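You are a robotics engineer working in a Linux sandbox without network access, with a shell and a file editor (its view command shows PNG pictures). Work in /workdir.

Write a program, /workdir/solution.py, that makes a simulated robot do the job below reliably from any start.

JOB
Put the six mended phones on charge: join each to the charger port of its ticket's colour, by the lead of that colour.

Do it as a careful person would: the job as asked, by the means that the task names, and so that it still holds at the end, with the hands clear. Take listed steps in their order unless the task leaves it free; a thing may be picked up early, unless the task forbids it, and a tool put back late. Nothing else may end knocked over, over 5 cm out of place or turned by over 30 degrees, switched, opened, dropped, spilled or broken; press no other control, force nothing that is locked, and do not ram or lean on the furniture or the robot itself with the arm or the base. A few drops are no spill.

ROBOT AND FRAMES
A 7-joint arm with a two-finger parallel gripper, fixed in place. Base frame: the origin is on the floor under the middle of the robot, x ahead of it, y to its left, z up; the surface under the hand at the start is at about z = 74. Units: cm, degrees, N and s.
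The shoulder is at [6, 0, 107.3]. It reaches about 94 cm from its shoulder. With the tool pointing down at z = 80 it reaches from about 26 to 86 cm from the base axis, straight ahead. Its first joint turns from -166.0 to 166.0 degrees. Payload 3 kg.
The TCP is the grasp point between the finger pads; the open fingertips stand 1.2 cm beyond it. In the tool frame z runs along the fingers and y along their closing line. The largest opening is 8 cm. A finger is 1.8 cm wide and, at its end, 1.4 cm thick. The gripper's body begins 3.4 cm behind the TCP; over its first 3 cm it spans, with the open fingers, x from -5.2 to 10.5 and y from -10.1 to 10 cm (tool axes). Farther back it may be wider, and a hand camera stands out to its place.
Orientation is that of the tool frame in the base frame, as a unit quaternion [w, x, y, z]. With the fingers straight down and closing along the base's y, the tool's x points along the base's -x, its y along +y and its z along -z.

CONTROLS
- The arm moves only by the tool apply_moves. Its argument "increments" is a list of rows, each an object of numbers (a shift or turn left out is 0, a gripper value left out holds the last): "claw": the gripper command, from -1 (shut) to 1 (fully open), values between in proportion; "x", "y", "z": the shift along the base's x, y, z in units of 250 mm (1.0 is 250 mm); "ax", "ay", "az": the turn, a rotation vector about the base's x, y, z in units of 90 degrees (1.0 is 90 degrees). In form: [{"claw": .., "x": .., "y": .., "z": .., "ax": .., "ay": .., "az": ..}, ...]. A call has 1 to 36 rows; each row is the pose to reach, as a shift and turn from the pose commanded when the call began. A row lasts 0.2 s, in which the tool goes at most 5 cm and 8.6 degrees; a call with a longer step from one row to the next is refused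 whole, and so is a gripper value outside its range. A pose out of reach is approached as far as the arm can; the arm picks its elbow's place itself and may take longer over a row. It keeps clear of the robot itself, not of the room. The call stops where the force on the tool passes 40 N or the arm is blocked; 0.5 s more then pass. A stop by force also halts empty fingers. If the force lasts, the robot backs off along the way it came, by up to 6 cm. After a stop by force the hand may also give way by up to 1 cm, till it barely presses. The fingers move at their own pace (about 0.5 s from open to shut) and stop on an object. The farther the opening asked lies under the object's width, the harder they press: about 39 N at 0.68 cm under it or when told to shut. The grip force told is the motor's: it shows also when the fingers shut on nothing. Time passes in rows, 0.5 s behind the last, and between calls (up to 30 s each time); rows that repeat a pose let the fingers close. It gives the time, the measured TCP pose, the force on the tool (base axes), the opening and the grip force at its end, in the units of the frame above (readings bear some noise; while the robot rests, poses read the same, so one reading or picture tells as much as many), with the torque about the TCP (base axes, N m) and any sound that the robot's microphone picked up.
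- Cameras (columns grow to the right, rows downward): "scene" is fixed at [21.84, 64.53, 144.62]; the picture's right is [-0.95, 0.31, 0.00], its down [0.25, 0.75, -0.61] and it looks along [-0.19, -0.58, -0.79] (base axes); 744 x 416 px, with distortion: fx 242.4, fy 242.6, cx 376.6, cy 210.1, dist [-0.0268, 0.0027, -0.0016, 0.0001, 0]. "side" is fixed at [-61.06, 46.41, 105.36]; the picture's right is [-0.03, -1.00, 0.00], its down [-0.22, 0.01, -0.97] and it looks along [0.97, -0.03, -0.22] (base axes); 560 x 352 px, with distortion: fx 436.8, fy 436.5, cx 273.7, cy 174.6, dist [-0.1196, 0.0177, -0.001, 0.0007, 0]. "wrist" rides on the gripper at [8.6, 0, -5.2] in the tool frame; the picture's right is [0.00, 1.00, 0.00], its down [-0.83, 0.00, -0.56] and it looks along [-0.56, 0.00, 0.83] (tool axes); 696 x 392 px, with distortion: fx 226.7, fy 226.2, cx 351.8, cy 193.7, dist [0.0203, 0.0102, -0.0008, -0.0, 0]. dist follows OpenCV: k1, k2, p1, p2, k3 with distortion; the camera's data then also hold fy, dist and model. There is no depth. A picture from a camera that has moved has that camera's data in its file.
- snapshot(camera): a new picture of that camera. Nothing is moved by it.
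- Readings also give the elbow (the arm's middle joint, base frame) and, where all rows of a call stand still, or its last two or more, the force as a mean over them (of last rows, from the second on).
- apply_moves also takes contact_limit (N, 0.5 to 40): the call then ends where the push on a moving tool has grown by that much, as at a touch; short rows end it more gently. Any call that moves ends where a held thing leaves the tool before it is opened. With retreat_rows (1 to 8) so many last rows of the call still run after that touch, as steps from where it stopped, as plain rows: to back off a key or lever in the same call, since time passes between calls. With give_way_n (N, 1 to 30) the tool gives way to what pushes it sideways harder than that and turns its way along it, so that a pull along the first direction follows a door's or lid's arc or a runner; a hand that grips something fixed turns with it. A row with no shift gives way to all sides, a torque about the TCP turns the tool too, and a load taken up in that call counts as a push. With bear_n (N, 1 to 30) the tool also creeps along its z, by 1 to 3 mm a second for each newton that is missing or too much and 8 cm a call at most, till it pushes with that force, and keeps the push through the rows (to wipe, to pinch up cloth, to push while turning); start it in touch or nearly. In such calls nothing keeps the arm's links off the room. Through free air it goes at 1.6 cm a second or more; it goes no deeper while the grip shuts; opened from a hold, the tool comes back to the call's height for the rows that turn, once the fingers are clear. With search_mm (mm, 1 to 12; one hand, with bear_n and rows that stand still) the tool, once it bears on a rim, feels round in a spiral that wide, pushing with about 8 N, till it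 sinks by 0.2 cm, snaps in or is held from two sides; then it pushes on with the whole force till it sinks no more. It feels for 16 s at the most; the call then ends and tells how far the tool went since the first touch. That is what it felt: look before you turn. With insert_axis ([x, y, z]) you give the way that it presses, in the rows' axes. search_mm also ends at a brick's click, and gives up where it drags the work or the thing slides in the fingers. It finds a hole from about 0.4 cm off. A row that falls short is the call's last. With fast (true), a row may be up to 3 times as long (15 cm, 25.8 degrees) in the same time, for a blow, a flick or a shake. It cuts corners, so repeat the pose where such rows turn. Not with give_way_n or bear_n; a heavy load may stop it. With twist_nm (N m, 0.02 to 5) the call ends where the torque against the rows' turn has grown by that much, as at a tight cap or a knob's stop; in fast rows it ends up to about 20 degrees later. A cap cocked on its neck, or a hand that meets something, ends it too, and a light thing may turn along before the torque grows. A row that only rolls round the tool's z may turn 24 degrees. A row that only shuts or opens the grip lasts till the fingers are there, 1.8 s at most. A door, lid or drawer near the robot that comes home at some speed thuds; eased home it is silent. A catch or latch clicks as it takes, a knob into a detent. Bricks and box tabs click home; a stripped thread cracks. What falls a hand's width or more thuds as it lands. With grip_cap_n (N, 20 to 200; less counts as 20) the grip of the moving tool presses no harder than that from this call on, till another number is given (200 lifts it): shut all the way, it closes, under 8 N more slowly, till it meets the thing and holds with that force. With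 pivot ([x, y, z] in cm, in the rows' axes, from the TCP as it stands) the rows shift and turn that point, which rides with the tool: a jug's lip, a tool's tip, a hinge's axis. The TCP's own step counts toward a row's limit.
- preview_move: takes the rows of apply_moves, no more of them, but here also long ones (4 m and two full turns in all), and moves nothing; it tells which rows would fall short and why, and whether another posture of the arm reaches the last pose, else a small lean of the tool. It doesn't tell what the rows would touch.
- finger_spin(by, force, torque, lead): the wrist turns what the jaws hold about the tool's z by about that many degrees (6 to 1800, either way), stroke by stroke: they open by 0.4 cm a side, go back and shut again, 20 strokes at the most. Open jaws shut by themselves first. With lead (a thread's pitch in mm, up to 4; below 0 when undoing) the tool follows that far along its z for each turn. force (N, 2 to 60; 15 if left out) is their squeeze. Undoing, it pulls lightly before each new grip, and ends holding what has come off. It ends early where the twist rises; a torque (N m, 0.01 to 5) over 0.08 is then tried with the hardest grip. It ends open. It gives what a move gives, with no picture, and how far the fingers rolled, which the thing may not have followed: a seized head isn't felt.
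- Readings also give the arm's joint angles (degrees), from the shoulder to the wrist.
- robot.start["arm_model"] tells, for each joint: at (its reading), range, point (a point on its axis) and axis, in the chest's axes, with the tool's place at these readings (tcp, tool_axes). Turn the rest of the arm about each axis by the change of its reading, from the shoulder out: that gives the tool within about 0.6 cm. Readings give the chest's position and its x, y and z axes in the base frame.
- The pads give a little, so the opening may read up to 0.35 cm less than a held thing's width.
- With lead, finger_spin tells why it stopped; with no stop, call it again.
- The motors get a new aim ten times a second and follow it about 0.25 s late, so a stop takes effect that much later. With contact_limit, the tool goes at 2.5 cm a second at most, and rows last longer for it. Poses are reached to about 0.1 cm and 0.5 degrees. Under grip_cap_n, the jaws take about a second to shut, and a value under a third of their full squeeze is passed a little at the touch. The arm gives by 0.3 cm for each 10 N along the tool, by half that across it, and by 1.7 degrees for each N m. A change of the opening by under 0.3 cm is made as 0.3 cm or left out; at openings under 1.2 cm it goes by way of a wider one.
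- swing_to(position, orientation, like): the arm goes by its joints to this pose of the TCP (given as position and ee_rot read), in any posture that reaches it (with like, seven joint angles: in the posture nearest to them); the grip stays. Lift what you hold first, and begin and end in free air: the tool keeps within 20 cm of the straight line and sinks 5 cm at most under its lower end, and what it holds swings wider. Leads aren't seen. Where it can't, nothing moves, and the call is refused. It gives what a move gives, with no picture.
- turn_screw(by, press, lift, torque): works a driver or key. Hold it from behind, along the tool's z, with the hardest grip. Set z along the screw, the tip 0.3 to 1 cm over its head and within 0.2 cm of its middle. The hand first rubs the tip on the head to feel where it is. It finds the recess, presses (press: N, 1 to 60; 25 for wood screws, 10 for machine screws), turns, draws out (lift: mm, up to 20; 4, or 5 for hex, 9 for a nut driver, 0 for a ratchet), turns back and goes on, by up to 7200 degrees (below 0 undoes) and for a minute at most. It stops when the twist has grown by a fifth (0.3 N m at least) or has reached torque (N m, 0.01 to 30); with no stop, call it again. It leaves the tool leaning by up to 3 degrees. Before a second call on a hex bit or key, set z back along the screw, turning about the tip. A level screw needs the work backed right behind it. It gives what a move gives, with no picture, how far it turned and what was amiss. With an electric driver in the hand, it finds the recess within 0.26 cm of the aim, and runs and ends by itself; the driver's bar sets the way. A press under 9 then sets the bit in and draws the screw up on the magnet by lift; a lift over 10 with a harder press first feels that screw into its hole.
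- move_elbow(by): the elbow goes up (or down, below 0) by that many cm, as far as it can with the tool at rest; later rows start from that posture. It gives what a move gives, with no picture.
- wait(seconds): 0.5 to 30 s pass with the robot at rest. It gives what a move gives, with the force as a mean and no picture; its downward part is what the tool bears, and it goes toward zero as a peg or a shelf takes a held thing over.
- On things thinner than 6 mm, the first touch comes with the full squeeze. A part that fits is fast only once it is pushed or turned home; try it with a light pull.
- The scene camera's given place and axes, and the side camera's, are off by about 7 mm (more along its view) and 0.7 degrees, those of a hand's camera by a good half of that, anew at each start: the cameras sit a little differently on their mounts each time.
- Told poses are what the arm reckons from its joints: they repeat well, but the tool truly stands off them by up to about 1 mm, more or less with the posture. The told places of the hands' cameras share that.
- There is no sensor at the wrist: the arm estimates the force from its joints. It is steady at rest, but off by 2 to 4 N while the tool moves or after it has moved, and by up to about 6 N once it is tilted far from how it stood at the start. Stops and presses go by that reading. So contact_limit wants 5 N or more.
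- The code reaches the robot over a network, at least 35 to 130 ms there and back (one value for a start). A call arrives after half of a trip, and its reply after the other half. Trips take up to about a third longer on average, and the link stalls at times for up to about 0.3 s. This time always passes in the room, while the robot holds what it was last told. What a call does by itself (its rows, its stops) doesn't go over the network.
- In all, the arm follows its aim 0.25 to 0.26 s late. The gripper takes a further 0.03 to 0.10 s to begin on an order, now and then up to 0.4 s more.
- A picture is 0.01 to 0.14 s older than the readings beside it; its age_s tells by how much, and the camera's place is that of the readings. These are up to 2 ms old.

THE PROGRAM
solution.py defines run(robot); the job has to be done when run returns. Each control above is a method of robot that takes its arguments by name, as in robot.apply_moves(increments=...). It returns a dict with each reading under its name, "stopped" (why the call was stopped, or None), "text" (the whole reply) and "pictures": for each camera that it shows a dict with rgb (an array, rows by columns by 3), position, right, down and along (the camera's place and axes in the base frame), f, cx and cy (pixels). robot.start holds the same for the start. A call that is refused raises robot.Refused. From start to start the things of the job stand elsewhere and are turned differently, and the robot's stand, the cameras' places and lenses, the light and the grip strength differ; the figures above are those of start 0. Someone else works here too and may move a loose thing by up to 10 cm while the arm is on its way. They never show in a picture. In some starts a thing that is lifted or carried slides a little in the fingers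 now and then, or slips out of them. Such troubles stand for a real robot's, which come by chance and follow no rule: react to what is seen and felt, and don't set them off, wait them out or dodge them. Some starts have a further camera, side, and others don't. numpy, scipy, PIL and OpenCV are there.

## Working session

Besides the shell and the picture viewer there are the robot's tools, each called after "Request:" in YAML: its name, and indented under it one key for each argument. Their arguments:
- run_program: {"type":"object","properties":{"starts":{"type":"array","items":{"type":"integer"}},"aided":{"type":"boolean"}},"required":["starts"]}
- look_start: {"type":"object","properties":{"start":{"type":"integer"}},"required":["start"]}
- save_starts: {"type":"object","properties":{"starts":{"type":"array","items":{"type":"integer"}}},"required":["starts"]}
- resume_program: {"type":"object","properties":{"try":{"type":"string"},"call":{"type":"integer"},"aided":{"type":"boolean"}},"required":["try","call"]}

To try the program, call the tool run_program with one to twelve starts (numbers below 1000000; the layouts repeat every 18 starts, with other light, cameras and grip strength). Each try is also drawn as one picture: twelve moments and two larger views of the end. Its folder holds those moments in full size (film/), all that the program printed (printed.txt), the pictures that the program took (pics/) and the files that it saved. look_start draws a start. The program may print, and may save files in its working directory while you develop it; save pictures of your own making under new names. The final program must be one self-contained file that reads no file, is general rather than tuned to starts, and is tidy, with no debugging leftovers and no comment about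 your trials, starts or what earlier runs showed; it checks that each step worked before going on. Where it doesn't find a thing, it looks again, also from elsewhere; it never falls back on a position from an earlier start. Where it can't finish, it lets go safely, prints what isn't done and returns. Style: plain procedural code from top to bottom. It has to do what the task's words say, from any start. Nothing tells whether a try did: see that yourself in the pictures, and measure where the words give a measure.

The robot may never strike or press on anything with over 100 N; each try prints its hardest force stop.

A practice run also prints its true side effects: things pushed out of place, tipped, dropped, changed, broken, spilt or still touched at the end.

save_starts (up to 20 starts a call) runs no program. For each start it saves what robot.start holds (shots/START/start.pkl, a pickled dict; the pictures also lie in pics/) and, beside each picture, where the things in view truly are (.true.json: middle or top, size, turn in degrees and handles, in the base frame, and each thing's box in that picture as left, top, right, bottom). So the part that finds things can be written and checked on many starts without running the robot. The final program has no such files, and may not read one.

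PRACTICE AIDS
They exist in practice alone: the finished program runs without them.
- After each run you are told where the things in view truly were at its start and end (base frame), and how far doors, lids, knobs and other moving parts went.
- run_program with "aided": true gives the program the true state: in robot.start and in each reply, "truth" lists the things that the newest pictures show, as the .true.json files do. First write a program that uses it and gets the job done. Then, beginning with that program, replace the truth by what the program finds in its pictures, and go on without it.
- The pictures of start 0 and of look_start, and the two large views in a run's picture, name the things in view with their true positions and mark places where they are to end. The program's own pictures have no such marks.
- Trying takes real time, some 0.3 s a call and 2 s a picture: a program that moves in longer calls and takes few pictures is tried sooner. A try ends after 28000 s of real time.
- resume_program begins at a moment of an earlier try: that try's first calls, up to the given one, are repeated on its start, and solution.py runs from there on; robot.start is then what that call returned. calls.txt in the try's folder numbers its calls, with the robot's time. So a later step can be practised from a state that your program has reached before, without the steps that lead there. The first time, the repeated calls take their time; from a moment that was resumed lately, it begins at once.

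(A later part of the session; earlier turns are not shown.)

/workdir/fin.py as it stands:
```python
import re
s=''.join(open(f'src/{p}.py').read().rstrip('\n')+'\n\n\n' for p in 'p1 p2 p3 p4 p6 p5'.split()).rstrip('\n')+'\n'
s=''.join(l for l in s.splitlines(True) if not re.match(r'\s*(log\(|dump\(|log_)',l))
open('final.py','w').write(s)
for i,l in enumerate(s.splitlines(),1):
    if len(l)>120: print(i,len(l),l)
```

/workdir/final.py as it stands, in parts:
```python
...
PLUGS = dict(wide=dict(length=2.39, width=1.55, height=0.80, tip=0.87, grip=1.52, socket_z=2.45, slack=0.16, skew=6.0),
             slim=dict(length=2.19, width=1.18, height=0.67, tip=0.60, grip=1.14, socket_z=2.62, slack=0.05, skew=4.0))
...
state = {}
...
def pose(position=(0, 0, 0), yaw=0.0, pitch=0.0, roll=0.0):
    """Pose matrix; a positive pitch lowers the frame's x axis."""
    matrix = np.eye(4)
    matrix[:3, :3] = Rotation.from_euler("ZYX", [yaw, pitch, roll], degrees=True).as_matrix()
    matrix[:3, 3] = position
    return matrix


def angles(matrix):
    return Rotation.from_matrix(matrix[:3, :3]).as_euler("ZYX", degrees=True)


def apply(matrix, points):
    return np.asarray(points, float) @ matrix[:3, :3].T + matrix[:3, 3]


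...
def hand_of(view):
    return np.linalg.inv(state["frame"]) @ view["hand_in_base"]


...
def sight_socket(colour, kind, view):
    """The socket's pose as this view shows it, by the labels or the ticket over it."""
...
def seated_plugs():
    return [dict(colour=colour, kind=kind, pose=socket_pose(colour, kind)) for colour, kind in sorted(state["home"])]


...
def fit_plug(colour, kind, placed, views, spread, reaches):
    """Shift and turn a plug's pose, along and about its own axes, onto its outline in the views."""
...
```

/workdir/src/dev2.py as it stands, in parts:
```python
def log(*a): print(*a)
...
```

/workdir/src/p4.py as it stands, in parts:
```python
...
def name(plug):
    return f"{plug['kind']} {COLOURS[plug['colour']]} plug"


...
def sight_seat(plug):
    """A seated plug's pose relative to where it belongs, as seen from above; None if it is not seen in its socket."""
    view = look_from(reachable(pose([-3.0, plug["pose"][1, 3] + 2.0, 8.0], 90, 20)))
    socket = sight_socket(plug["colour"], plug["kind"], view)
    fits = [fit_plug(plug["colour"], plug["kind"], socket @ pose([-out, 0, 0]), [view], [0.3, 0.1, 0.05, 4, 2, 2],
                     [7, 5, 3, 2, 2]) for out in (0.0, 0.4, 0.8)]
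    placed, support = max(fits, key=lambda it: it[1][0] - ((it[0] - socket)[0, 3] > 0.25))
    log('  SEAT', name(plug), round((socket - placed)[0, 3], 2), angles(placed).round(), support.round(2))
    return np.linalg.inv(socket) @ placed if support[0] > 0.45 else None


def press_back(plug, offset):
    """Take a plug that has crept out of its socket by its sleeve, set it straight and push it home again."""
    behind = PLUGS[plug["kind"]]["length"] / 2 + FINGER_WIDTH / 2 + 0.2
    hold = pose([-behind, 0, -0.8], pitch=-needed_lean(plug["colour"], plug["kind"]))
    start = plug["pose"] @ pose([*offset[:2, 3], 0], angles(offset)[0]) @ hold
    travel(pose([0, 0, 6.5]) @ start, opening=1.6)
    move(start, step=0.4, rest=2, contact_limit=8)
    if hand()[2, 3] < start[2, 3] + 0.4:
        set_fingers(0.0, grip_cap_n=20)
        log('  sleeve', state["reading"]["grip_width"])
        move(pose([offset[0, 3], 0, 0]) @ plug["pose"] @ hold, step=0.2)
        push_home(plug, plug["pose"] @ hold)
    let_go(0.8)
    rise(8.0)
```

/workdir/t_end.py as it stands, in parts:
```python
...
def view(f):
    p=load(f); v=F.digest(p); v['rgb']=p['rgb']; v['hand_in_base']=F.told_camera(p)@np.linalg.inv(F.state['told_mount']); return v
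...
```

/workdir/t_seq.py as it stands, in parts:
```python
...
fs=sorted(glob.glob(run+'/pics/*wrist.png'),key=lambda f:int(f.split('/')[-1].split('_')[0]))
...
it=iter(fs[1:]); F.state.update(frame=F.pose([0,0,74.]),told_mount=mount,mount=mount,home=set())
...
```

```bash
cd /workdir && cat src/p2.py src/p3.py; cat t_end3.py; cat t_end.py; cat t_show.py; cat t_seq.py; cat mk.sh; cat src/dev.py
```

```text
# ---------------------------------------------------------------- charger and phones

def port_y(index):
    return (index - 2.5) * PORT_PITCH


def label_corners(index):
    """The corners of a port's two colour labels, the one on top and the one over the socket."""
    top, front = TOP_LABEL, FRONT_LABEL
    return np.vstack([
        rectangle([top["x"], port_y(index), top["z"]], [top["length"], 0, 0], [0, top["width"], 0]),
        rectangle([0, port_y(index), front["z"]], [0, 0, front["height"]], [0, front["width"], 0])])


def ticket_corners(x, y, yaw):
    """The corners of the ticket of a phone whose socket is at x, y."""
    corners = rectangle([TICKET["x"], 0, TICKET["z"]], [TICKET["length"], 0, 0], [0, TICKET["width"], 0])
    return apply(pose([x, y, 0], yaw), corners)


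def find_charger(view):
    """Look for six labels of different colours in a row on a dark box; give its pose and their colours."""
    blobs = []
    for colour in range(len(COLOURS)):
        mask = cv2.morphologyEx((view["label"] == colour).astype(np.uint8), cv2.MORPH_CLOSE, np.ones((3, 3)))
        _, _, stats, middles = cv2.connectedComponentsWithStats(mask)
        blobs += [(colour, stat[4], *on_plane(view, middle, TOP_LABEL["z"])[0])
                  for stat, middle in zip(stats[1:], middles[1:]) if stat[4] >= 15]
    blobs = np.array(blobs).reshape(-1, 5)
    robot_place = np.linalg.inv(state["frame"])[:3, 3]
    best, best_size = None, 0.0
    for right, left in itertools.permutations(blobs[:, 2:], 2):
        if not 0.85 < np.linalg.norm(left - right) / (5 * PORT_PITCH) < 1.15:
            continue
        middle = (left + right) / 2
        charger = pose([middle[0], middle[1], 0], np.degrees(np.arctan2(right[0] - left[0], left[1] - right[1])))
        charger = charger @ pose([-TOP_LABEL["x"], 0, 0])
        apart = np.linalg.norm(np.linspace(right, left, 6)[:, None] - blobs[:, 2:], axis=2)
        row = blobs[apart.argmin(1)]
        if (middle - robot_place) @ charger[:3, 0] < 0 or apart.min(1).max() > 1.0 or len(set(row[:, 0])) < 6:
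            continue
        lid = apply(charger, grid(np.array([4.2, 4.8]), np.linspace(-8, 8, 17), TOP_LABEL["z"]))
        if np.median(sample(view["grey"], project(view, lid), 1.0)) < 0.5 and row[:, 1].sum() > best_size:
            best, best_size = (charger, row[:, 0].astype(int).tolist()), row[:, 1].sum()
    return best


def find_tickets(views):
    """The rough place along the rack of the ticket of each colour."""
    xs, ys = np.arange(0.0, 9.0, 0.1), np.arange(-45.0, 45.0, 0.1)
    size = (round(TICKET["width"] * 10), round(TICKET["length"] * 10))
    charger = list(itertools.product([-0.5, 5.0], [-3.2 * PORT_PITCH, 3.2 * PORT_PITCH], [3.0, 5.0]))
    labels = []
    for view in views:
        label = view["label"].copy()
        cv2.fillConvexPoly(label, cv2.convexHull(project(view, charger).astype(np.int32)), -1)
        labels.append(sample(label, project(view, grid(xs, ys, TICKET["z"])), -1, smooth=False))
    tickets = {}
    for colour in range(len(COLOURS)):
        cover = np.max([cv2.blur(np.float32(label == colour), size, borderType=cv2.BORDER_CONSTANT)
                        for label in labels], 0)
        i, j = np.unravel_index(cover.argmax(), cover.shape)
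        if cover[i, j] > 0.22:
            tickets[colour] = [xs[i] - TICKET["x"], ys[j], 0.0]
    return tickets


def calibrate(views, tickets):
    """Fit the camera's mount, the work frame and the phones to the labels and tickets."""
    phones = sorted(tickets)
    labels = np.vstack([label_corners(index) for index in range(6)])
    channels = list(np.repeat(state["ports"], 2)) + phones
    shapes = [(np.arange(4) + 4 * i, channel, True) for i, channel in enumerate(channels)]

    def model(values, view):
        rack = np.vstack([labels] + [ticket_corners(*phone) for phone in values[9:].reshape(-1, 3)])
        rack = apply(pose([values[6], values[7], 0], values[8]), rack)
        return project(view, rack, camera_of(view) @ pose(values[:3], *values[3:6]))

    start = np.concatenate([np.zeros(9)] + [tickets[colour] for colour in phones])
    spread = [0.5] * 3 + [0.7] * 3 + [1.0, 1.0, 2.0] + [0.5, 0.5, 0.5] * len(phones)
    values, _ = fit(model, shapes, views, start, spread, [9, 7, 5, 3, 2, 2])
    state["mount"] = state["mount"] @ pose(values[:3], *values[3:6])
    state["frame"] = state["frame"] @ pose([values[6], values[7], 0], values[8])
    state["phones"] = dict(zip(phones, values[9:].reshape(-1, 3)))
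    state["span"] = np.abs(values[10::3]).max()
    state["wall"] = -state["span"] - WALL_ROOM


def search_for_charger():
    """Turn the hand's camera about, from the start's place and then from higher up, till it shows the charger."""
    here = hand()[:3, 3]
    ahead = bearing(hand())
    for height, turn in itertools.product([26.0, 36.0], [-15, -50, 20, 55, -85]):
        place = here * min(1.0, 44.0 / np.hypot(here[0], here[1]))
        move(pose([place[0], place[1], height], ahead + turn), opening=8.0)
        found = find_charger(look())
        if found:
            return found
    return None


def survey_rack():
    """Find the charger and the phones and set the work frame on them."""
    found = search_for_charger()
    if not found:
        return False
    state["frame"] = state["frame"] @ found[0]
    move(pose([-7, 0, 16], 0, 12))
    views = [look()]
    found = find_charger(views[0]) or (np.eye(4), found[1])
    state["frame"] = state["frame"] @ found[0]
    state["ports"] = found[1]
    stations = [pose([-8, -22, 14], 0, 5), pose([-3, 0, 7], -50), pose([-3, 0, 7], 50), pose([-8, 22, 14], 0, 5)]
    for shift in ([0, 0, 0], [-3, 4, 5], [-3, -4, 8]):
        views += [look_from(pose(shift) @ station) for station in stations]
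        tickets = find_tickets(views)
        if len(tickets) == len(COLOURS):
            break
    if tickets:
        calibrate(views, tickets)
        log('support', state["mount"][:3, 3].round(2), np.array(list(state["phones"].values()))[:, 1].round(2))
        sight_phones()
        log('support', state["mount"][:3, 3].round(2), np.array(list(state["phones"].values()))[:, 1].round(2))
    return bool(tickets)


def socket_pose(colour, kind):
    """The pose of a plug of this kind when it is home in its socket."""
    x, y, yaw = (0.0, port_y(state["ports"].index(colour)), 0.0) if kind == "wide" else state["phones"][colour]
    return pose([x, y, PLUGS[kind]["socket_z"]], yaw) @ pose([-PLUGS[kind]["length"] / 2, 0, 0])


def sight_socket(colour, kind, view):
    """The socket's pose as this view shows it, by the labels or the ticket over it."""
    if kind == "wide":
        corners, channels = np.vstack([label_corners(index) for index in range(6)]), np.repeat(state["ports"], 2)
    else:
        corners, channels = ticket_corners(*state["phones"][colour]), [colour]
    shapes = [(np.arange(4) + 4 * i, channel, True) for i, channel in enumerate(channels)]
    shift, support = fit(lambda values, seen: project(seen, corners + values), shapes, [view],
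                         np.zeros(3), [0.1, 0.15, 0.03], [5, 3, 2])
    log('  socket', shift.round(2), support.round(2))
    return pose(shift * (support[0] > 0.3)) @ socket_pose(colour, kind)


def sight_phones():
    """Correct each phone's place along the rack by a look through the open fingers, leaned as for plugging in."""
    for colour, phone in sorted(state["phones"].items(), key=lambda it: -it[1][1]):
        socket = socket_pose(colour, "slim")
        view = look_from(pose([-3.0, 0, 4.0]) @ socket @ pose(pitch=-needed_lean(colour, "slim")))
        phone[1] += (sight_socket(colour, "slim", view) - socket)[1, 3]


# ---------------------------------------------------------------- plugs

def prism(back, front, width, height, chamfer):
    section = [(width / 2, height / 2 - chamfer), (width / 2 - chamfer, height / 2)]
    return np.array([(x, y * side, z * level) for x in (back, front) for y, z in section
                     for side in (-1, 1) for level in (-1, 1)])


def plug_corners(kind):
    """Sixteen corners of a plug's body, then sixteen of the sleeve behind it."""
    size = PLUGS[kind]
    back = -size["length"] / 2
    return np.vstack([prism(back, -back, size["width"], size["height"], 0.09),
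                      prism(back - RELIEF_LENGTH, back, RELIEF_WIDTH, RELIEF_WIDTH, 0.145)])


def plug_parts(kind, margin=0.0):
    """The corners of a plug's body, of its sleeve and of the start of its cable."""
    corners = plug_corners(kind)
    back = corners[:, 0].min()
    parts = [corners[:16], corners[16:], prism(back - 0.5, back, CABLE_WIDTH, CABLE_WIDTH, 0.1)]
    return [part + margin * np.sign(part - part.mean(0)) for part in parts]


def without(view, plugs, margin):
    """The view with these plugs blotted out."""
    label = view["label"].copy()
    for plug in plugs:
        for part in plug_parts(plug["kind"], margin):
            pixels = project(view, apply(plug["pose"], part)).round().astype(np.int32)
            cv2.fillConvexPoly(label, cv2.convexHull(pixels), UNSEEN)
    return dict(view, label=label)


def seated_plugs():
    return [dict(colour=colour, kind=kind, pose=socket_pose(colour, kind)) for colour, kind in sorted(state["home"])]


def labels_at(view, points):
    """The colour that the view shows at each point, or BARE, or UNSEEN."""
    label = view["label"].astype(np.float32)
    label[FINGER_ROW:] = UNSEEN
    seen = sample(label, project(view, points), UNSEEN, smooth=False)
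    eye, x, z = camera_of(view)[:3, 3], points[..., 0], points[..., 2]
    behind_rack = (eye[0] > 0) & (z * (eye[0] - x) - x * (eye[2] - z) < RACK_HEIGHT * (eye[0] - x))
    seen[(x > 0) | behind_rack] = UNSEEN
    return seen


def plug_template(kind, placed, eye, centre):
    """The cells round centre that a plug so placed covers as seen from eye, and the cells beside them."""
    inside = np.zeros((81, 81), np.uint8)
    for part in plug_parts(kind):
        points = apply(placed, part)
        points = eye + (points - eye) * ((centre[2] - eye[2]) / (points[:, 2] - eye[2]))[:, None]
        cells = ((points - centre)[:, 1::-1] / CELL + 40) * 16
        cv2.fillConvexPoly(inside, cv2.convexHull(cells.round().astype(np.int32)), 1, shift=4)
    inside = inside.astype(np.float32)
    inside = (inside + cv2.erode(inside, np.ones((3, 3)))) / 2
    return inside, cv2.dilate(inside, np.ones((9, 9))) - inside


def match_plugs(view, colour, low, high):
    """For each thick blob of a colour between the corners low and high: the best pose of each kind of plug on it."""
    xs, ys = np.arange(low[0] - 5, high[0] + 5, CELL), np.arange(low[1] - 5, high[1] + 5, CELL)
    label = labels_at(without(view, [it for it in seated_plugs() if it["colour"] == colour], 0.25), grid(xs, ys, 0.4))
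    own, bare = np.float32(label == colour), np.float32(label == BARE)
    thick = cv2.GaussianBlur(own, (0, 0), 4.0) - 0.7 * cv2.blur(own, (61, 61))
    inner, eye, blobs = thick[50:-50, 50:-50], camera_of(view)[:3, 3], []
    while len(blobs) < 5 and inner.max() > 0.42:
        i, j = np.add(np.unravel_index(inner.argmax(), inner.shape), 50)
        cv2.circle(thick, (int(j), int(i)), 13, 0.0, -1)
        centre, patch = np.array([xs[i], ys[j], 0.4]), np.s_[i - 50:i + 51, j - 50:j + 51]
        doubt = 0.15 * sum(np.linalg.norm(place - centre[:2]) < 1.5 for place in state["mistaken"][colour])
        best = {}
        for kind, roll, yaw in itertools.product(PLUGS, (0, 90), range(0, 360, 10)):
            placed = pose([xs[i], ys[j], PLUGS[kind]["width" if roll else "height"] / 2], yaw, 0, roll)
            inside, beside = plug_template(kind, placed, eye, centre)
            score = (cv2.matchTemplate(own[patch], inside - 0.5 * beside, cv2.TM_CCORR)
                     - cv2.matchTemplate(bare[patch], inside, cv2.TM_CCORR)) / inside.sum() - 0.08 * bool(roll)
            if kind not in best or score.max() > best[kind]["score"]:
                placed[:2, 3] += np.subtract(np.unravel_index(score.argmax(), score.shape), 10) * CELL
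                best[kind] = dict(colour=colour, kind=kind, pose=placed, score=score.max(), doubt=doubt)
        blobs.append(best)
    return blobs


def assign_plugs(blobs, kinds):
    """Choose a different blob for each of the kinds so that they fit best; leave out those that fit badly."""
    options = [[None] + [blob[kind] for blob in blobs if blob[kind]["score"] > 0.3] for kind in kinds]
    best, best_score = [], 0.0
    for choice in itertools.product(*options):
        chosen = [plug for plug in choice if plug]
        apart = len(chosen) < 2 or np.linalg.norm((chosen[0]["pose"] - chosen[1]["pose"])[:2, 3]) > 1.2
        score = sum(max(plug["score"] - plug["doubt"], 0.01) for plug in chosen)
        if apart and score > best_score:
            best, best_score = chosen, score
    return best


def fit_plug(colour, kind, placed, views, spread, reaches):
    """Shift and turn a plug's pose, along and about its own axes, onto its outline in the views."""
    corners = plug_corners(kind)
    shapes = [(np.arange(16), colour, True), (np.arange(16, 32), colour, True)]

    def model(values, view):
        return project(view, apply(placed @ pose(values[:3], *values[3:]), corners))

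    values, support = fit(model, shapes, views, np.zeros(6), spread, reaches)
    return placed @ pose(values[:3], *values[3:]), support


import glob,cv2,json,sys,numpy as np
import final as F
def pics(run): return sorted(glob.glob(f'{run}/pics/*wrist.png'),key=lambda f:int(f.split('/')[-1].split('_')[0]))
def load(f):
    p=json.load(open(f[:-3]+'json')); p['rgb']=cv2.imread(f)[:,:,::-1].copy(); return p
def view(f):
    p=load(f); v=F.digest(p); v['rgb']=p['rgb']; v['hand_in_base']=F.told_camera(p)@np.linalg.inv(F.state['told_mount']); return v
import pickle
mount=pickle.load(open('runs/037_start444/w010.pkl','rb'))['state']['told_mount']
F.needed_lean=lambda *a:3
F.move=F.travel=lambda *a,**k:True; F.reachable=lambda o,off=np.eye(4):o; F.hand=lambda:F.pose([30,30,20])
rows=[]
for run in sorted(sum((glob.glob('runs/'+a) for a in sys.argv[1:]),[])):
    fs=pics(run); it=iter(fs[1:]); F.state.update(frame=F.pose([0,0,74.]),told_mount=mount,mount=mount,home=set())
    F.look=lambda:view(next(it)); F.survey_rack()
    F.state['home']={(c,k) for c in range(6) for k in F.PLUGS}
    V=[view(f) for f in fs[-12:]]; V.sort(key=lambda v:-F.hand_of(v)[1,3]); s=''; crops=[]
    for plug,v in zip(sorted(F.seated_plugs(),key=lambda p:-p['pose'][1,3]),V):
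        F.look=lambda:v; o=F.sight_seat(plug)
        s+=f" {plug['kind'][0].upper()}{F.COLOURS[plug['colour']][0]}"+('??' if o is None else f"{-o[0,3]*100:+03.0f}/{F.angles(o)[0]:+.0f}")
        x,y=F.project(v,plug['pose'][:3,3]).astype(int); crops.append(cv2.resize(v['rgb'][y-20:y+20,x-42:x+28,::-1],None,fx=5,fy=5,interpolation=cv2.INTER_CUBIC))
    print(run[9:],s); rows.append((run,crops))
import base64,os
st={k:F.state[k] for k in('frame','mount','told_mount','ports','phones','home','span','wall')}; st.update(edge=-32.4,tries={},misses=[],mistaken=[[] for _ in range(6)],on_top=[],goes=[0]*6)
os.system('sh mk.sh')
open('solution.py','a').write(f'''
import base64
def run(robot):
    state.update(robot=robot, reading=robot.start, aim_in_base=hand_in_base(robot.start))
    state.update(pickle.loads(base64.b64decode({base64.b64encode(pickle.dumps(st))!r})))
    join_leads()
    print('home', len(state["home"]), 't', state["reading"]["time_s"])
''')
import glob,cv2,json,sys,numpy as np
import final as F
def pics(run): return sorted(glob.glob(f'{run}/pics/*wrist.png'),key=lambda f:int(f.split('/')[-1].split('_')[0]))
def load(f):
    p=json.load(open(f[:-3]+'json')); p['rgb']=cv2.imread(f)[:,:,::-1].copy(); return p
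def view(f):
    p=load(f); v=F.digest(p); v['rgb']=p['rgb']; v['hand_in_base']=F.told_camera(p)@np.linalg.inv(F.state['told_mount']); return v
import pickle
mount=pickle.load(open('runs/037_start444/w010.pkl','rb'))['state']['told_mount']
F.needed_lean=lambda *a:3
F.move=F.travel=lambda *a,**k:True; F.reachable=lambda o,off=np.eye(4):o; F.hand=lambda:F.pose([30,30,20])
rows=[]
for run in sorted(sum((glob.glob('runs/'+a) for a in sys.argv[1:]),[])):
    fs=pics(run); it=iter(fs[1:]); F.state.update(frame=F.pose([0,0,74.]),told_mount=mount,mount=mount,home=set())
    F.look=lambda:view(next(it)); F.survey_rack()
    F.state['home']={(c,k) for c in range(6) for k in F.PLUGS}
    V=[view(f) for f in fs[-12:]]; V.sort(key=lambda v:-F.hand_of(v)[1,3]); s=''; crops=[]
    for plug,v in zip(sorted(F.seated_plugs(),key=lambda p:-p['pose'][1,3]),V):
        F.look=lambda:v; o=F.sight_seat(plug)
        s+=f" {plug['kind'][0].upper()}{F.COLOURS[plug['colour']][0]}"+('??' if o is None else f"{-o[0,3]*100:+03.0f}/{F.angles(o)[0]:+.0f}")
        x,y=F.project(v,plug['pose'][:3,3]).astype(int); crops.append(cv2.resize(v['rgb'][y-20:y+20,x-42:x+28,::-1],None,fx=5,fy=5,interpolation=cv2.INTER_CUBIC))
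    print(run[9:],s); rows.append((run,crops))
pickle.dump(rows,open('v/crops.pkl','wb'))
from t_seq import *
ims=[]
for i in map(int,sys.argv[2:]):
    v=view(fs[i]); im=v['rgb'][:,:,::-1].copy(); cv2.putText(im,str(i),(5,18),0,.6,(255,0,255),2); ims.append(im)
while len(ims)%3: ims.append(ims[-1]*0)
cv2.imwrite('v/a.png',np.vstack([np.hstack(ims[i:i+3]) for i in range(0,len(ims),3)]))
import glob,json,numpy as np,pickle,sys,cv2
import final as F
run='runs/'+sys.argv[1]
mount=pickle.load(open('runs/037_start444/w010.pkl','rb'))['state']['told_mount']
fs=sorted(glob.glob(run+'/pics/*wrist.png'),key=lambda f:int(f.split('/')[-1].split('_')[0]))
def load(f):
    p=json.load(open(f[:-3]+'json')); p['rgb']=cv2.imread(f)[:,:,::-1].copy(); return p
def view(f):
    p=load(f); v=F.digest(p); v['rgb']=p['rgb']; v['hand_in_base']=F.told_camera(p)@np.linalg.inv(mount); return v
F.move=F.travel=lambda *a,**k:True; F.reachable=lambda o,off=np.eye(4):o; F.hand=lambda:F.pose([30,30,20]); F.needed_lean=lambda *a:3
it=iter(fs[1:]); F.state.update(frame=F.pose([0,0,74.]),told_mount=mount,mount=mount,home=set())
F.look=lambda:view(next(it)); F.survey_rack(); fr=F.state['frame']
calls=[l.split() for l in open(run+'/calls.txt')]
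snaps=[(int(c[0]),float(c[1])) for c in calls if c[-1]=='snapshot']
if __name__=='__main__':
  for i,(f,(n,t),(n2,t2)) in enumerate(zip(fs[1:],snaps,snaps[1:]+[(0,0)])):
    h=np.linalg.inv(fr)@F.told_camera(json.load(open(f[:-3]+'json')))@np.linalg.inv(mount)
    if h[2,3]<5.5 or (h[2,3]<9 and h[0,3]>-3.5 and h[1,3]>30 and abs(F.angles(h)[0]-90)<10): print(i+1,f.split('/')[-1],n,t,h[:3,3].round(1),F.angles(h).round(),' '.join(f'{float(b[1])-float(a[1]):.1f}' for a,b in zip(calls[n-1:n2-1],calls[n:n2]) if b[-1]=='apply_moves'))
cd /workdir; cat src/p1.py src/p2.py src/p3.py src/p4.py src/p6.py src/p5.py src/dev.py > solution.py; python -c "import solution"


import pickle
LOGF=[]
def log(*a):
    LOGF.append(' '.join(str(x) for x in a)); open('log.txt','w').write('\n'.join(LOGF)+'\n')
NUM=[0]
_look=look
def look():
    rb=state['robot']; picture=rb.snapshot(camera='wrist')['pictures']['wrist']
    view=digest(picture); view["hand_in_base"]=told_camera(picture)@np.linalg.inv(state["told_mount"]); state["aim_in_base"]=view["hand_in_base"]
    view['rgb']=picture['rgb']; NUM[0]+=1; view['n']=NUM[0]
    cv2.imwrite(f'w{NUM[0]:03d}.png',picture['rgb'][:,:,::-1])
    pickle.dump(dict(picture={k:v for k,v in picture.items() if k!='rgb'},state={k:v for k,v in state.items() if k in('frame','mount','told_mount','ports','phones','home','tries','misses','mistaken','edge','wall','on_top','goes','span')},grip=state['reading']['grip_width']),open(f'w{NUM[0]:03d}.pkl','wb'))
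    L=[i for i,l in enumerate(LOGF) if not l.startswith('  UW')]
    if L: LOGF[L[-1]]+=f' [w{NUM[0]}]'
    return view
JOINTS=[]
_send=send
def send(path,opening=None,**o):
    r=_send(path,opening,**o); JOINTS.append([state['reading']['time_s'],*state['reading']['joint angles'],*hand()[:3,3].round(1),*angles(hand()).round()]); np.savetxt('joints.txt',JOINTS,fmt='%.1f'); return r
_uw=unwind_arm
def unwind_arm():
    r=state['reading']; _uw()
    if r is not state['reading']: JOINTS.append([-state['reading']['time_s'],*state['reading']['joint angles'],*hand()[:3,3].round(1),*angles(hand()).round()])
def dump(what,*a):
    if what=='survey':
        xs,ys=np.arange(-38,3,0.1),np.arange(-48,48,0.1); im=np.zeros((len(xs),len(ys),3),np.uint8)
        for view,lo,hi in a[0]:
            px=project(view,grid(xs,ys,0.3)).astype(np.float32); m=((ys>lo[1]+3)|(lo[1]<-44))&((ys<hi[1]-3)|(hi[1]>44))
            im[:,m]=cv2.remap(view['rgb'],px[...,0],px[...,1],cv2.INTER_LINEAR)[:,m,::-1]
        for p in a[1]:
            q=apply(p['pose'],[[0,0,0],[3,0,0]]); q=((q[:,1::-1]-[-48,-38])*10).round().astype(int)
            cv2.line(im,tuple(q[0].tolist()),tuple(q[1].tolist()),(0,0,0) if p['kind']=='wide' else (255,255,255),1)
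        cv2.imwrite(f's{NUM[0]:03d}.png',im)
    if what=='obst':
        t,f,p=a; im=np.full(t.shape+(3,),255,np.uint8); im[t>0]=(120,120,120); im[f>0]=(0,0,255); im=cv2.resize(im,None,fx=3,fy=3,interpolation=0)
        for x,s,o,c in((p['entry'],p['side'],p['gap'],(255,0,0)),(p['hold'],0,p['opening'],(0,160,0))):
            for k in(-1,1): cv2.rectangle(im,(int((s+k*o/2+4.55)*30),int((x-.9+7.05)*30)),(int((s+k*(o/2+1.42)+4.55)*30),int((x+.9+7.05)*30)),c,1)
        cv2.imwrite(f'o{NUM[0]:03d}.png',im)
```

```bash
cd /workdir && ls runs | tail -20; ls runs/045_start4205 | head; python t_seq.py 045_start4205 | tail -50; python t_show.py 045_start4205 161 162 163 164 165 166 167 168 169
```

```text
044_start1011
044_start1095
044_start2009
044_start2015
044_start3049
044_start3112
044_start3134
044_start3197
045_start4012
045_start4016
045_start4032
045_start4053
045_start4074
045_start4095
045_start4116
045_start4137
045_start4147
045_start4166
045_start4180
045_start4205
calls.txt
film
film.png
pics
printed.txt
solution.py
32 161_wrist.png 137 192.9 [-5.5 14.9  3.7] [-0. -3. -0.] 1.8 1.8 1.2 1.0 1.0 1.0 1.0 1.0 1.0 1.0 1.0 1.0 1.0 1.2 1.8 1.8 1.0 3.2 3.2
40 222_wrist.png 192 273.4 [-5.5 -1.6  3.6] [-0. -3.  0.] 1.6 1.6 1.2 1.0 1.0 1.0 1.0 1.0 1.0 1.1 1.0 1.0 1.0 1.0 1.0 1.1 2.3 1.8 1.0 3.2 3.2
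48 285_wrist.png 250 361.2 [-5.5  4.7  3.7] [-0. -4. -0.] 1.7 1.6 1.2 1.0 1.0 1.0 1.0 1.0 1.0 1.0 1.0 1.0 1.0 1.0 1.2 1.6 2.0 1.0 3.2 3.2
56 345_wrist.png 307 429.6 [ -5.4 -23.6   3.7] [-0. -3.  0.] 1.8 1.6 1.2 1.0 1.0 1.0 1.0 1.0 1.0 1.0 1.0 1.0 1.2 1.4 2.1 1.0 3.2 3.2
71 463_wrist.png 420 583.4 [-5.5 -7.7  3.6] [-0. -4.  0.] 1.7 1.6 1.2 1.0 1.0 1.0 1.0 1.0 1.0 1.0 1.0 1.0 1.0 1.0 1.0 1.0 1.2 1.2 1.8 1.0 3.2 3.2
79 533_wrist.png 487 669.1 [ -5.4 -15.    3.9] [-0. -3. -0.] 1.7 1.9 1.1 1.0 1.0 1.0 1.0 1.0 1.0 1.0 1.0 1.0 1.0 1.0 1.2 2.3 2.0 1.0 3.2 3.2
101 691_wrist.png 640 872.6 [-5.5 -4.6  3.5] [-0. -4.  0.] 1.6 1.6 1.2 1.0 1.0 1.0 1.0 1.0 1.0 1.0 1.0 1.0 1.0 1.0 1.0 1.2 1.2 2.0 1.0 3.2 3.2
109 758_wrist.png 706 948.0 [ -5.4 -32.1   4.1] [-0. -3. -0.] 1.7 1.8 1.2 1.0 1.0 1.0 1.1 1.0 1.0 1.0 1.0 1.0 1.0 1.0 1.0 1.2 1.8 1.8 1.0 3.2 3.2
124 871_wrist.png 816 1077.1 [-5.5 23.5  3.8] [ 0. -3.  0.] 1.8 1.6 1.2 1.0 1.0 1.0 1.0 1.0 1.0 1.0 1.0 1.0 1.0 1.2 1.8 1.8 1.0 3.2 3.2
132 927_wrist.png 871 1151.2 [-5.4  7.8  3.3] [-0. -4.  0.] 1.7 1.6 1.2 1.0 1.0 1.0 1.0 1.0 1.0 1.0 1.0 1.0 1.0 1.0 1.0 1.2 1.2 2.0 1.0 3.2 3.3
147 1039_wrist.png 981 1280.4 [-5.5 32.2  3.7] [ 0. -6.  0.] 1.7 1.6 1.2 1.0 1.0 1.0 1.0 1.0 1.0 1.0 1.0 1.0 1.0 1.2 1.4 1.8 1.0 3.2 3.3
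162 1135_wrist.png 1076 1395.8 [-5.5  1.6  3.5] [ 0. -5. -0.] 1.5 1.4 1.2 1.6 1.4 1.8 1.4 1.6 1.0 1.0 1.0 1.0 1.0 1.0 1.0 1.0 1.0 1.0 1.0 1.0 1.0 1.2 1.7 1.9 1.0 3.2 3.2
168 1186_wrist.png 1126 1444.6 [-3.1 34.1  8. ] [ 87.  11. -12.] 2.0
185 1265_wrist.png 1204 1511.1 [-3.  34.1  8. ] [ 87.  11. -12.] 2.2
202 1322_wrist.png 1261 1544.7 [-3.  34.2  8. ] [ 87.  10. -12.] 2.0
219 1381_wrist.png 1319 1578.4 [-3.1 34.1  8. ] [ 87.  10. -12.] 2.0
236 1438_wrist.png 1376 1611.6 [-3.1 34.3  8. ] [ 87.  10. -12.] 2.0
```

View /workdir/v/a.png

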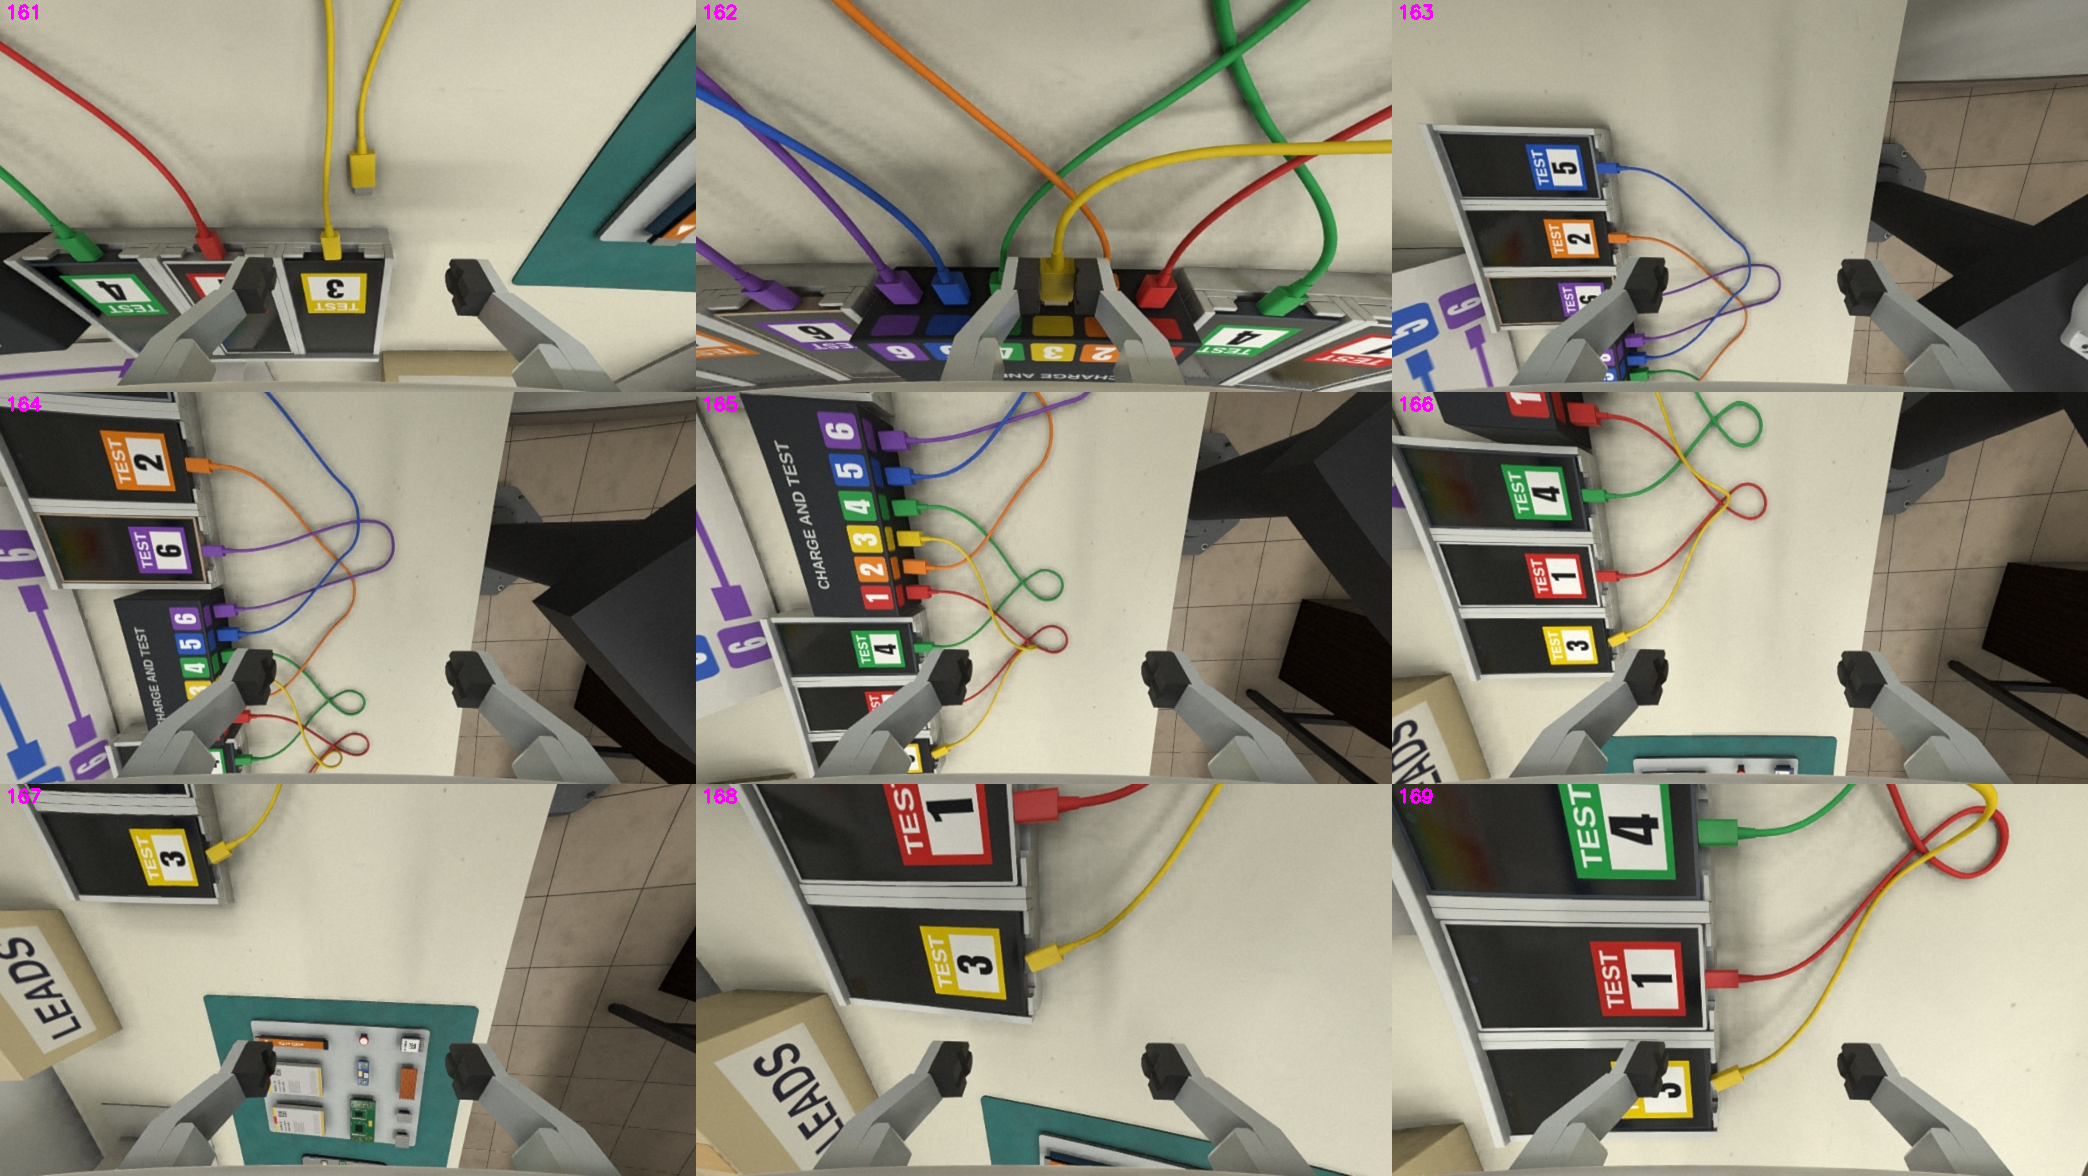

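```bash
cd /workdir && cp -r src old/src_045 && python - <<'E'
s=open('src/p4.py').read()
old='''    fits = [fit_plug(plug["colour"], plug["kind"], socket @ pose([-out, 0, 0]), [view], [0.3, 0.1, 0.05, 4, 2, 2],
                     [7, 5, 3, 2, 2]) for out in (0.0, 0.4, 0.8)]
    placed, support = max(fits, key=lambda it: it[1][0] - ((it[0] - socket)[0, 3] > 0.25))
    log('  SEAT', name(plug), round((socket - placed)[0, 3], 2), angles(placed).round(), support.round(2))
    return np.linalg.inv(socket) @ placed if support[0] > 0.45 else None
'''
new='''    half = PLUGS[plug["kind"]]["length"] / 2
    for turns in ([0], [-14, 14, -28, 28, -42, 42]):
        starts = [socket @ pose([half, 0, 0], turn) @ pose([-half - out, 0, 0])
                  for turn in turns for out in (0.0, 0.4, 0.8)]
        fits = [fit_plug(plug["colour"], plug["kind"], start, [view], [0.3, 0.1, 0.05, 4, 2, 2], [7, 5, 3, 2, 2])
                for start in starts]
        placed, support = max(fits, key=lambda it: it[1][0] - (apply(it[0], [half, 0, 0])[0] > socket[0, 3] + half + 0.25))
        log('  SEAT', name(plug), round((socket - placed)[0, 3], 2), angles(placed).round(), support.round(2))
        if support[0] > 0.45:
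            return np.linalg.inv(socket) @ placed
    return None
'''
assert old in s
open('src/p4.py','w').write(s.replace(old,new))
E
python fin.py; python t_end.py '045_start4205' '045_start4012'
cat > t_c.py <<'E'
from t_seq import *
F.state['home']={(c,k) for c in range(6) for k in F.PLUGS}
for i in map(int,sys.argv[2:]):
    v=view(fs[i]); F.look=lambda:v
    h=F.hand_of(v); plug=min(F.seated_plugs(),key=lambda p:abs(p['pose'][1,3]+2-h[1,3]))
    socket=F.sight_socket(plug['colour'],plug['kind'],v); half=F.PLUGS[plug['kind']]['length']/2
    print(i,F.name(plug))
    for turn in (0,-14,14,-28,28):
        for out in (0,.4,.8):
            p,s=F.fit_plug(plug['colour'],plug['kind'],socket@F.pose([half,0,0],turn)@F.pose([-half-out,0,0]),[v],[0.3,0.1,0.05,4,2,2],[7,5,3,2,2])
            o=np.linalg.inv(socket)@p
            print('  ',turn,out,o[:3,3].round(2),F.angles(o).round(),s.round(2),'front',F.apply(o,[half,0,0]).round(2))
E
python t_c.py 045_start4205 168 236
```

```text
1075 123         placed, support = max(fits, key=lambda it: it[1][0] - (apply(it[0], [half, 0, 0])[0] > socket[0, 3] + half + 0.25))
start4012  Sy-07/+1 Sr-07/+2 Sg-07/+0 Wr+05/-1 Wo+09/-2 Wy+01/+0 Wg+07/+3 Wb+05/+2 Wp+06/+2 Sp-05/+1 So-11/-0 Sb-08/+0
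start4205  Sy+15/+26 Sr-08/+1 Sg-05/+1 Wr+03/-0 Wo+03/+0 Wy+03/+1 Wg+14/+3 Wb+04/+2 Wp+10/+4 Sp-04/+1 So-09/-1 Sb-08/-0
168 slim yellow plug
   0 0 [-0.14  0.   -0.  ] [-0. -0.  0.] [0.05] front [ 0.95 -0.   -0.  ]
   0 0.4 [-0.3  0.   0. ] [ 0. -0. -0.] [0.05] front [0.8 0.  0. ]
   0 0.8 [-0.49 -0.    0.  ] [-0.  0.  0.] [0.03] front [ 0.61 -0.01  0.  ]
   -14 0 [-0.09  0.3  -0.  ] [-14.  -0.   0.] [0.03] front [ 0.97  0.03 -0.  ]
   -14 0.4 [-0.26  0.34  0.  ] [-14.   0.  -0.] [0.03] front [0.8  0.07 0.  ]
   -14 0.8 [-0.41  0.38  0.  ] [-14.   0.   0.] [0.03] front [0.65 0.11 0.  ]
   14 0 [-0.13 -0.65 -0.03] [24. -0.  0.] [0.88] front [ 0.87 -0.2  -0.02]
   14 0.4 [-0.13 -0.66 -0.03] [25. -0.  0.] [0.88] front [ 0.87 -0.2  -0.02]
   14 0.8 [-0.14 -0.66 -0.02] [24. -1.  0.] [0.85] front [ 0.86 -0.21 -0.01]
   -28 0 [ 0.07  0.54 -0.  ] [-28.  -0.   0.] [0.03] front [1.04 0.03 0.  ]
   -28 0.4 [-0.18  0.68  0.  ] [-28.   0.  -0.] [0.03] front [ 0.79  0.17 -0.  ]
   -28 0.8 [-0.58  0.89  0.  ] [-28.   0.   0.] [0.] front [0.39 0.38 0.  ]
   28 0 [-0.14 -0.67 -0.01] [26.  0.  0.] [0.9] front [ 0.85 -0.19 -0.01]
   28 0.4 [-0.14 -0.67 -0.  ] [26.  0.  0.] [0.9] front [ 0.84 -0.2  -0.  ]
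   28 0.8 [-0.15 -0.68  0.  ] [26.  0.  0.] [0.9] front [ 0.83 -0.2   0.  ]
236 slim yellow plug
   0 0 [-0.15  0.   -0.  ] [-0. -0.  0.] [0.05] front [ 0.94 -0.   -0.  ]
   0 0.4 [-0.32  0.    0.  ] [ 0. -0. -0.] [0.05] front [0.77 0.   0.  ]
   0 0.8 [-0.47 -0.    0.  ] [-0. -0.  0.] [0.05] front [ 0.63 -0.    0.  ]
   -14 0 [-0.14  0.31 -0.  ] [-14.  -0.   0.] [0.03] front [ 0.93  0.04 -0.  ]
   -14 0.4 [-0.29  0.35  0.  ] [-14.   0.  -0.] [0.03] front [0.77 0.08 0.  ]
   -14 0.8 [-0.43  0.38  0.  ] [-14.   0.   0.] [0.02] front [0.63 0.11 0.  ]
   14 0 [-0.13 -0.65 -0.03] [25. -0. -0.] [0.88] front [ 0.86 -0.19 -0.02]
   14 0.4 [-0.14 -0.65 -0.02] [25. -0. -0.] [0.88] front [ 0.85 -0.2  -0.01]
   14 0.8 [-0.15 -0.66 -0.02] [24. -1. -0.] [0.85] front [ 0.84 -0.21 -0.01]
   -28 0 [ 0.05  0.56 -0.  ] [-28.  -0.   0.] [0.03] front [1.01 0.04 0.  ]
   -28 0.4 [-0.2   0.69  0.  ] [-28.   0.  -0.] [0.03] front [ 0.77  0.18 -0.  ]
   -28 0.8 [-0.57  0.89  0.  ] [-28.   0.  -0.] [0.] front [ 0.39  0.37 -0.  ]
   28 0 [-0.15 -0.66 -0.01] [26.  0.  0.] [0.9] front [ 0.84 -0.18 -0.01]
   28 0.4 [-0.16 -0.67 -0.  ] [26.  0.  0.] [0.9] front [ 0.83 -0.19 -0.  ]
   28 0.8 [-0.16 -0.67  0.  ] [26.  0.  0.] [0.9] front [ 0.82 -0.19  0.  ]
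```

```bash
cd /workdir && python - <<'E'
s=open('src/p4.py').read()
old=s[s.index('    half = PLUGS[plug["kind"]]["length"] / 2\n    for turns'):s.index('def press_back')]
new='''    nose = np.array([PLUGS[plug["kind"]]["length"] / 2 + 0.3, 0.0, 0.0])
    for turns in ([0], [-15, 15, -30, 30]):
        fits = [fit_plug(plug["colour"], plug["kind"], socket @ pose(nose - [out, 0, 0], turn) @ pose(-nose), [view],
                         [0.3, 0.1, 0.05, 4, 2, 2], [7, 5, 3, 2, 2]) for turn in turns for out in (0.0, 0.4, 0.8)]
        placed, support = max(fits, key=lambda it: it[1][0] - (apply(it[0] - socket, nose)[0] > 0.25))
        log('  SEAT', name(plug), round((socket - placed)[0, 3], 2), angles(placed).round(), support.round(2))
        if support[0] > 0.45:
            return np.linalg.inv(socket) @ placed
    return None


'''
open('src/p4.py','w').write(s.replace(old,new))
E
python fin.py; python t_end.py '045_start4205'; sed -n 1112,1128p runs/045_start4205/calls.txt; sed -i 's/edge=-32.4/edge=-32.4/' t_end3.py; python t_end3.py 045_start4205; tail -c 300 solution.py
```

```text
start4205  Sy+14/+26 Sr-08/+1 Sg-05/+1 Wr+03/-0 Wo+03/+0 Wy+03/+1 Wg+14/+3 Wb+04/+2 Wp+10/+4 Sp-04/+1 So-09/-1 Sb-08/-0
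1112 1437.8 s apply_moves
1113 1437.8 s snapshot
1114 1438.0 s preview_move
1115 1440.0 s apply_moves
1116 1440.1 s snapshot
1117 1440.2 s preview_move
1118 1440.3 s preview_move
1119 1442.1 s apply_moves
1120 1442.2 s snapshot
1121 1442.4 s preview_move
1122 1442.5 s preview_move
1123 1442.6 s preview_move
1124 1442.7 s preview_move
1125 1444.5 s apply_moves
1126 1444.6 s snapshot
1127 1444.8 s preview_move
1128 1446.8 s apply_moves
start4205  Sy+14/+26 Sr-08/+1 Sg-05/+1 Wr+03/-0 Wo+03/+0 Wy+03/+1 Wg+14/+3 Wb+04/+2 Wp+10/+4 Sp-04/+1 So-09/-1 Sb-08/-0
owGc2NhbGFylJOUaBFDCBMKr2nmHkBAlIaUUpSMBHdhbGyUaGJoEUMIenAV0EzFRsCUhpRSlIwEZWRnZZRHwEAzMzMzMzOMBXRyaWVzlH2UjAZtaXNzZXOUXZSMCG1pc3Rha2VulF2UKF2UXZRdlF2UXZRdlGWMBm9uX3RvcJRdlIwEZ29lc5RdlChLAEsASwBLAEsASwBldS4=')))
    join_leads()
    print('home', len(state["home"]), 't', state["reading"]["time_s"])
```

Request:
resume_program:
  try: "045_start4205"
  call: 1125

```text
start 4205: the program ran to its end; ended at 1610 s after 177 calls; force stops 0; side effects: none; picture: runs/046_start4205/film.png
truly, at the start (base frame, cm): yellow lead middle [30.6, 44.0, 74.2]; wide yellow plug middle [32.9, 55.1, 74.4], turned -6.0 degrees; slim yellow plug middle [38.1, 54.5, 74.3], turned -6.0 degrees; red lead middle [6.3, 50.7, 74.0]; wide red plug middle [12.9, 61.2, 74.4], turned -44.0 degrees; slim red plug middle [16.6, 57.5, 74.3], turned -44.0 degrees; green lead middle [41.1, 24.4, 74.2]; wide green plug middle [45.8, 35.9, 74.4], turned -34.0 degrees; slim green plug middle [50.1, 32.9, 74.3], turned -34.0 degrees; purple lead middle [14.0, 57.4, 74.3]; wide purple plug middle [23.0, 66.6, 74.4], turned -68.0 degrees; slim purple plug middle [24.9, 61.7, 74.3], turned -68.0 degrees; orange lead middle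 [53.7, 21.1, 74.2]; wide orange plug middle [61.4, 30.8, 74.4], turned -51.0 degrees; slim orange plug middle [64.7, 26.8, 74.3], turned -51.0 degrees; blue lead middle [32.1, 35.9, 74.2]
truly, at the end (base frame, cm): yellow lead middle [25.4, 63.0, 76.2]; wide yellow plug middle [41.5, 57.9, 76.4], turned -45.0 degrees; slim yellow plug middle [19.9, 79.4, 76.5], turned -42.0 degrees; red lead middle [24.5, 60.5, 75.2]; wide red plug middle [37.1, 62.3, 76.4], turned -45.0 degrees; slim red plug middle [25.9, 73.5, 76.6], turned -44.0 degrees; green lead middle [30.6, 54.7, 75.0]; wide green plug middle [43.7, 55.7, 76.4], turned -45.0 degrees; slim green plug middle [32.0, 67.4, 76.6], turned -44.0 degrees; purple lead middle [44.0, 38.8, 75.1]; wide purple plug middle [48.1, 51.2, 76.4], turned -41.0 degrees; slim purple plug middle [53.3, 46.2, 76.6], turned -45.0 degrees; orange lead middle [42.4, 43.3, 75.1]; wide orange plug middle [39.3, 60.0, 76.4], turned -45.0 degrees; slim orange plug middle [59.3, 40.1, 76.6], turned -46.0 degrees; blue lead middle [48.6, 36.7, 75.4]
home 12 t 1610.2
```

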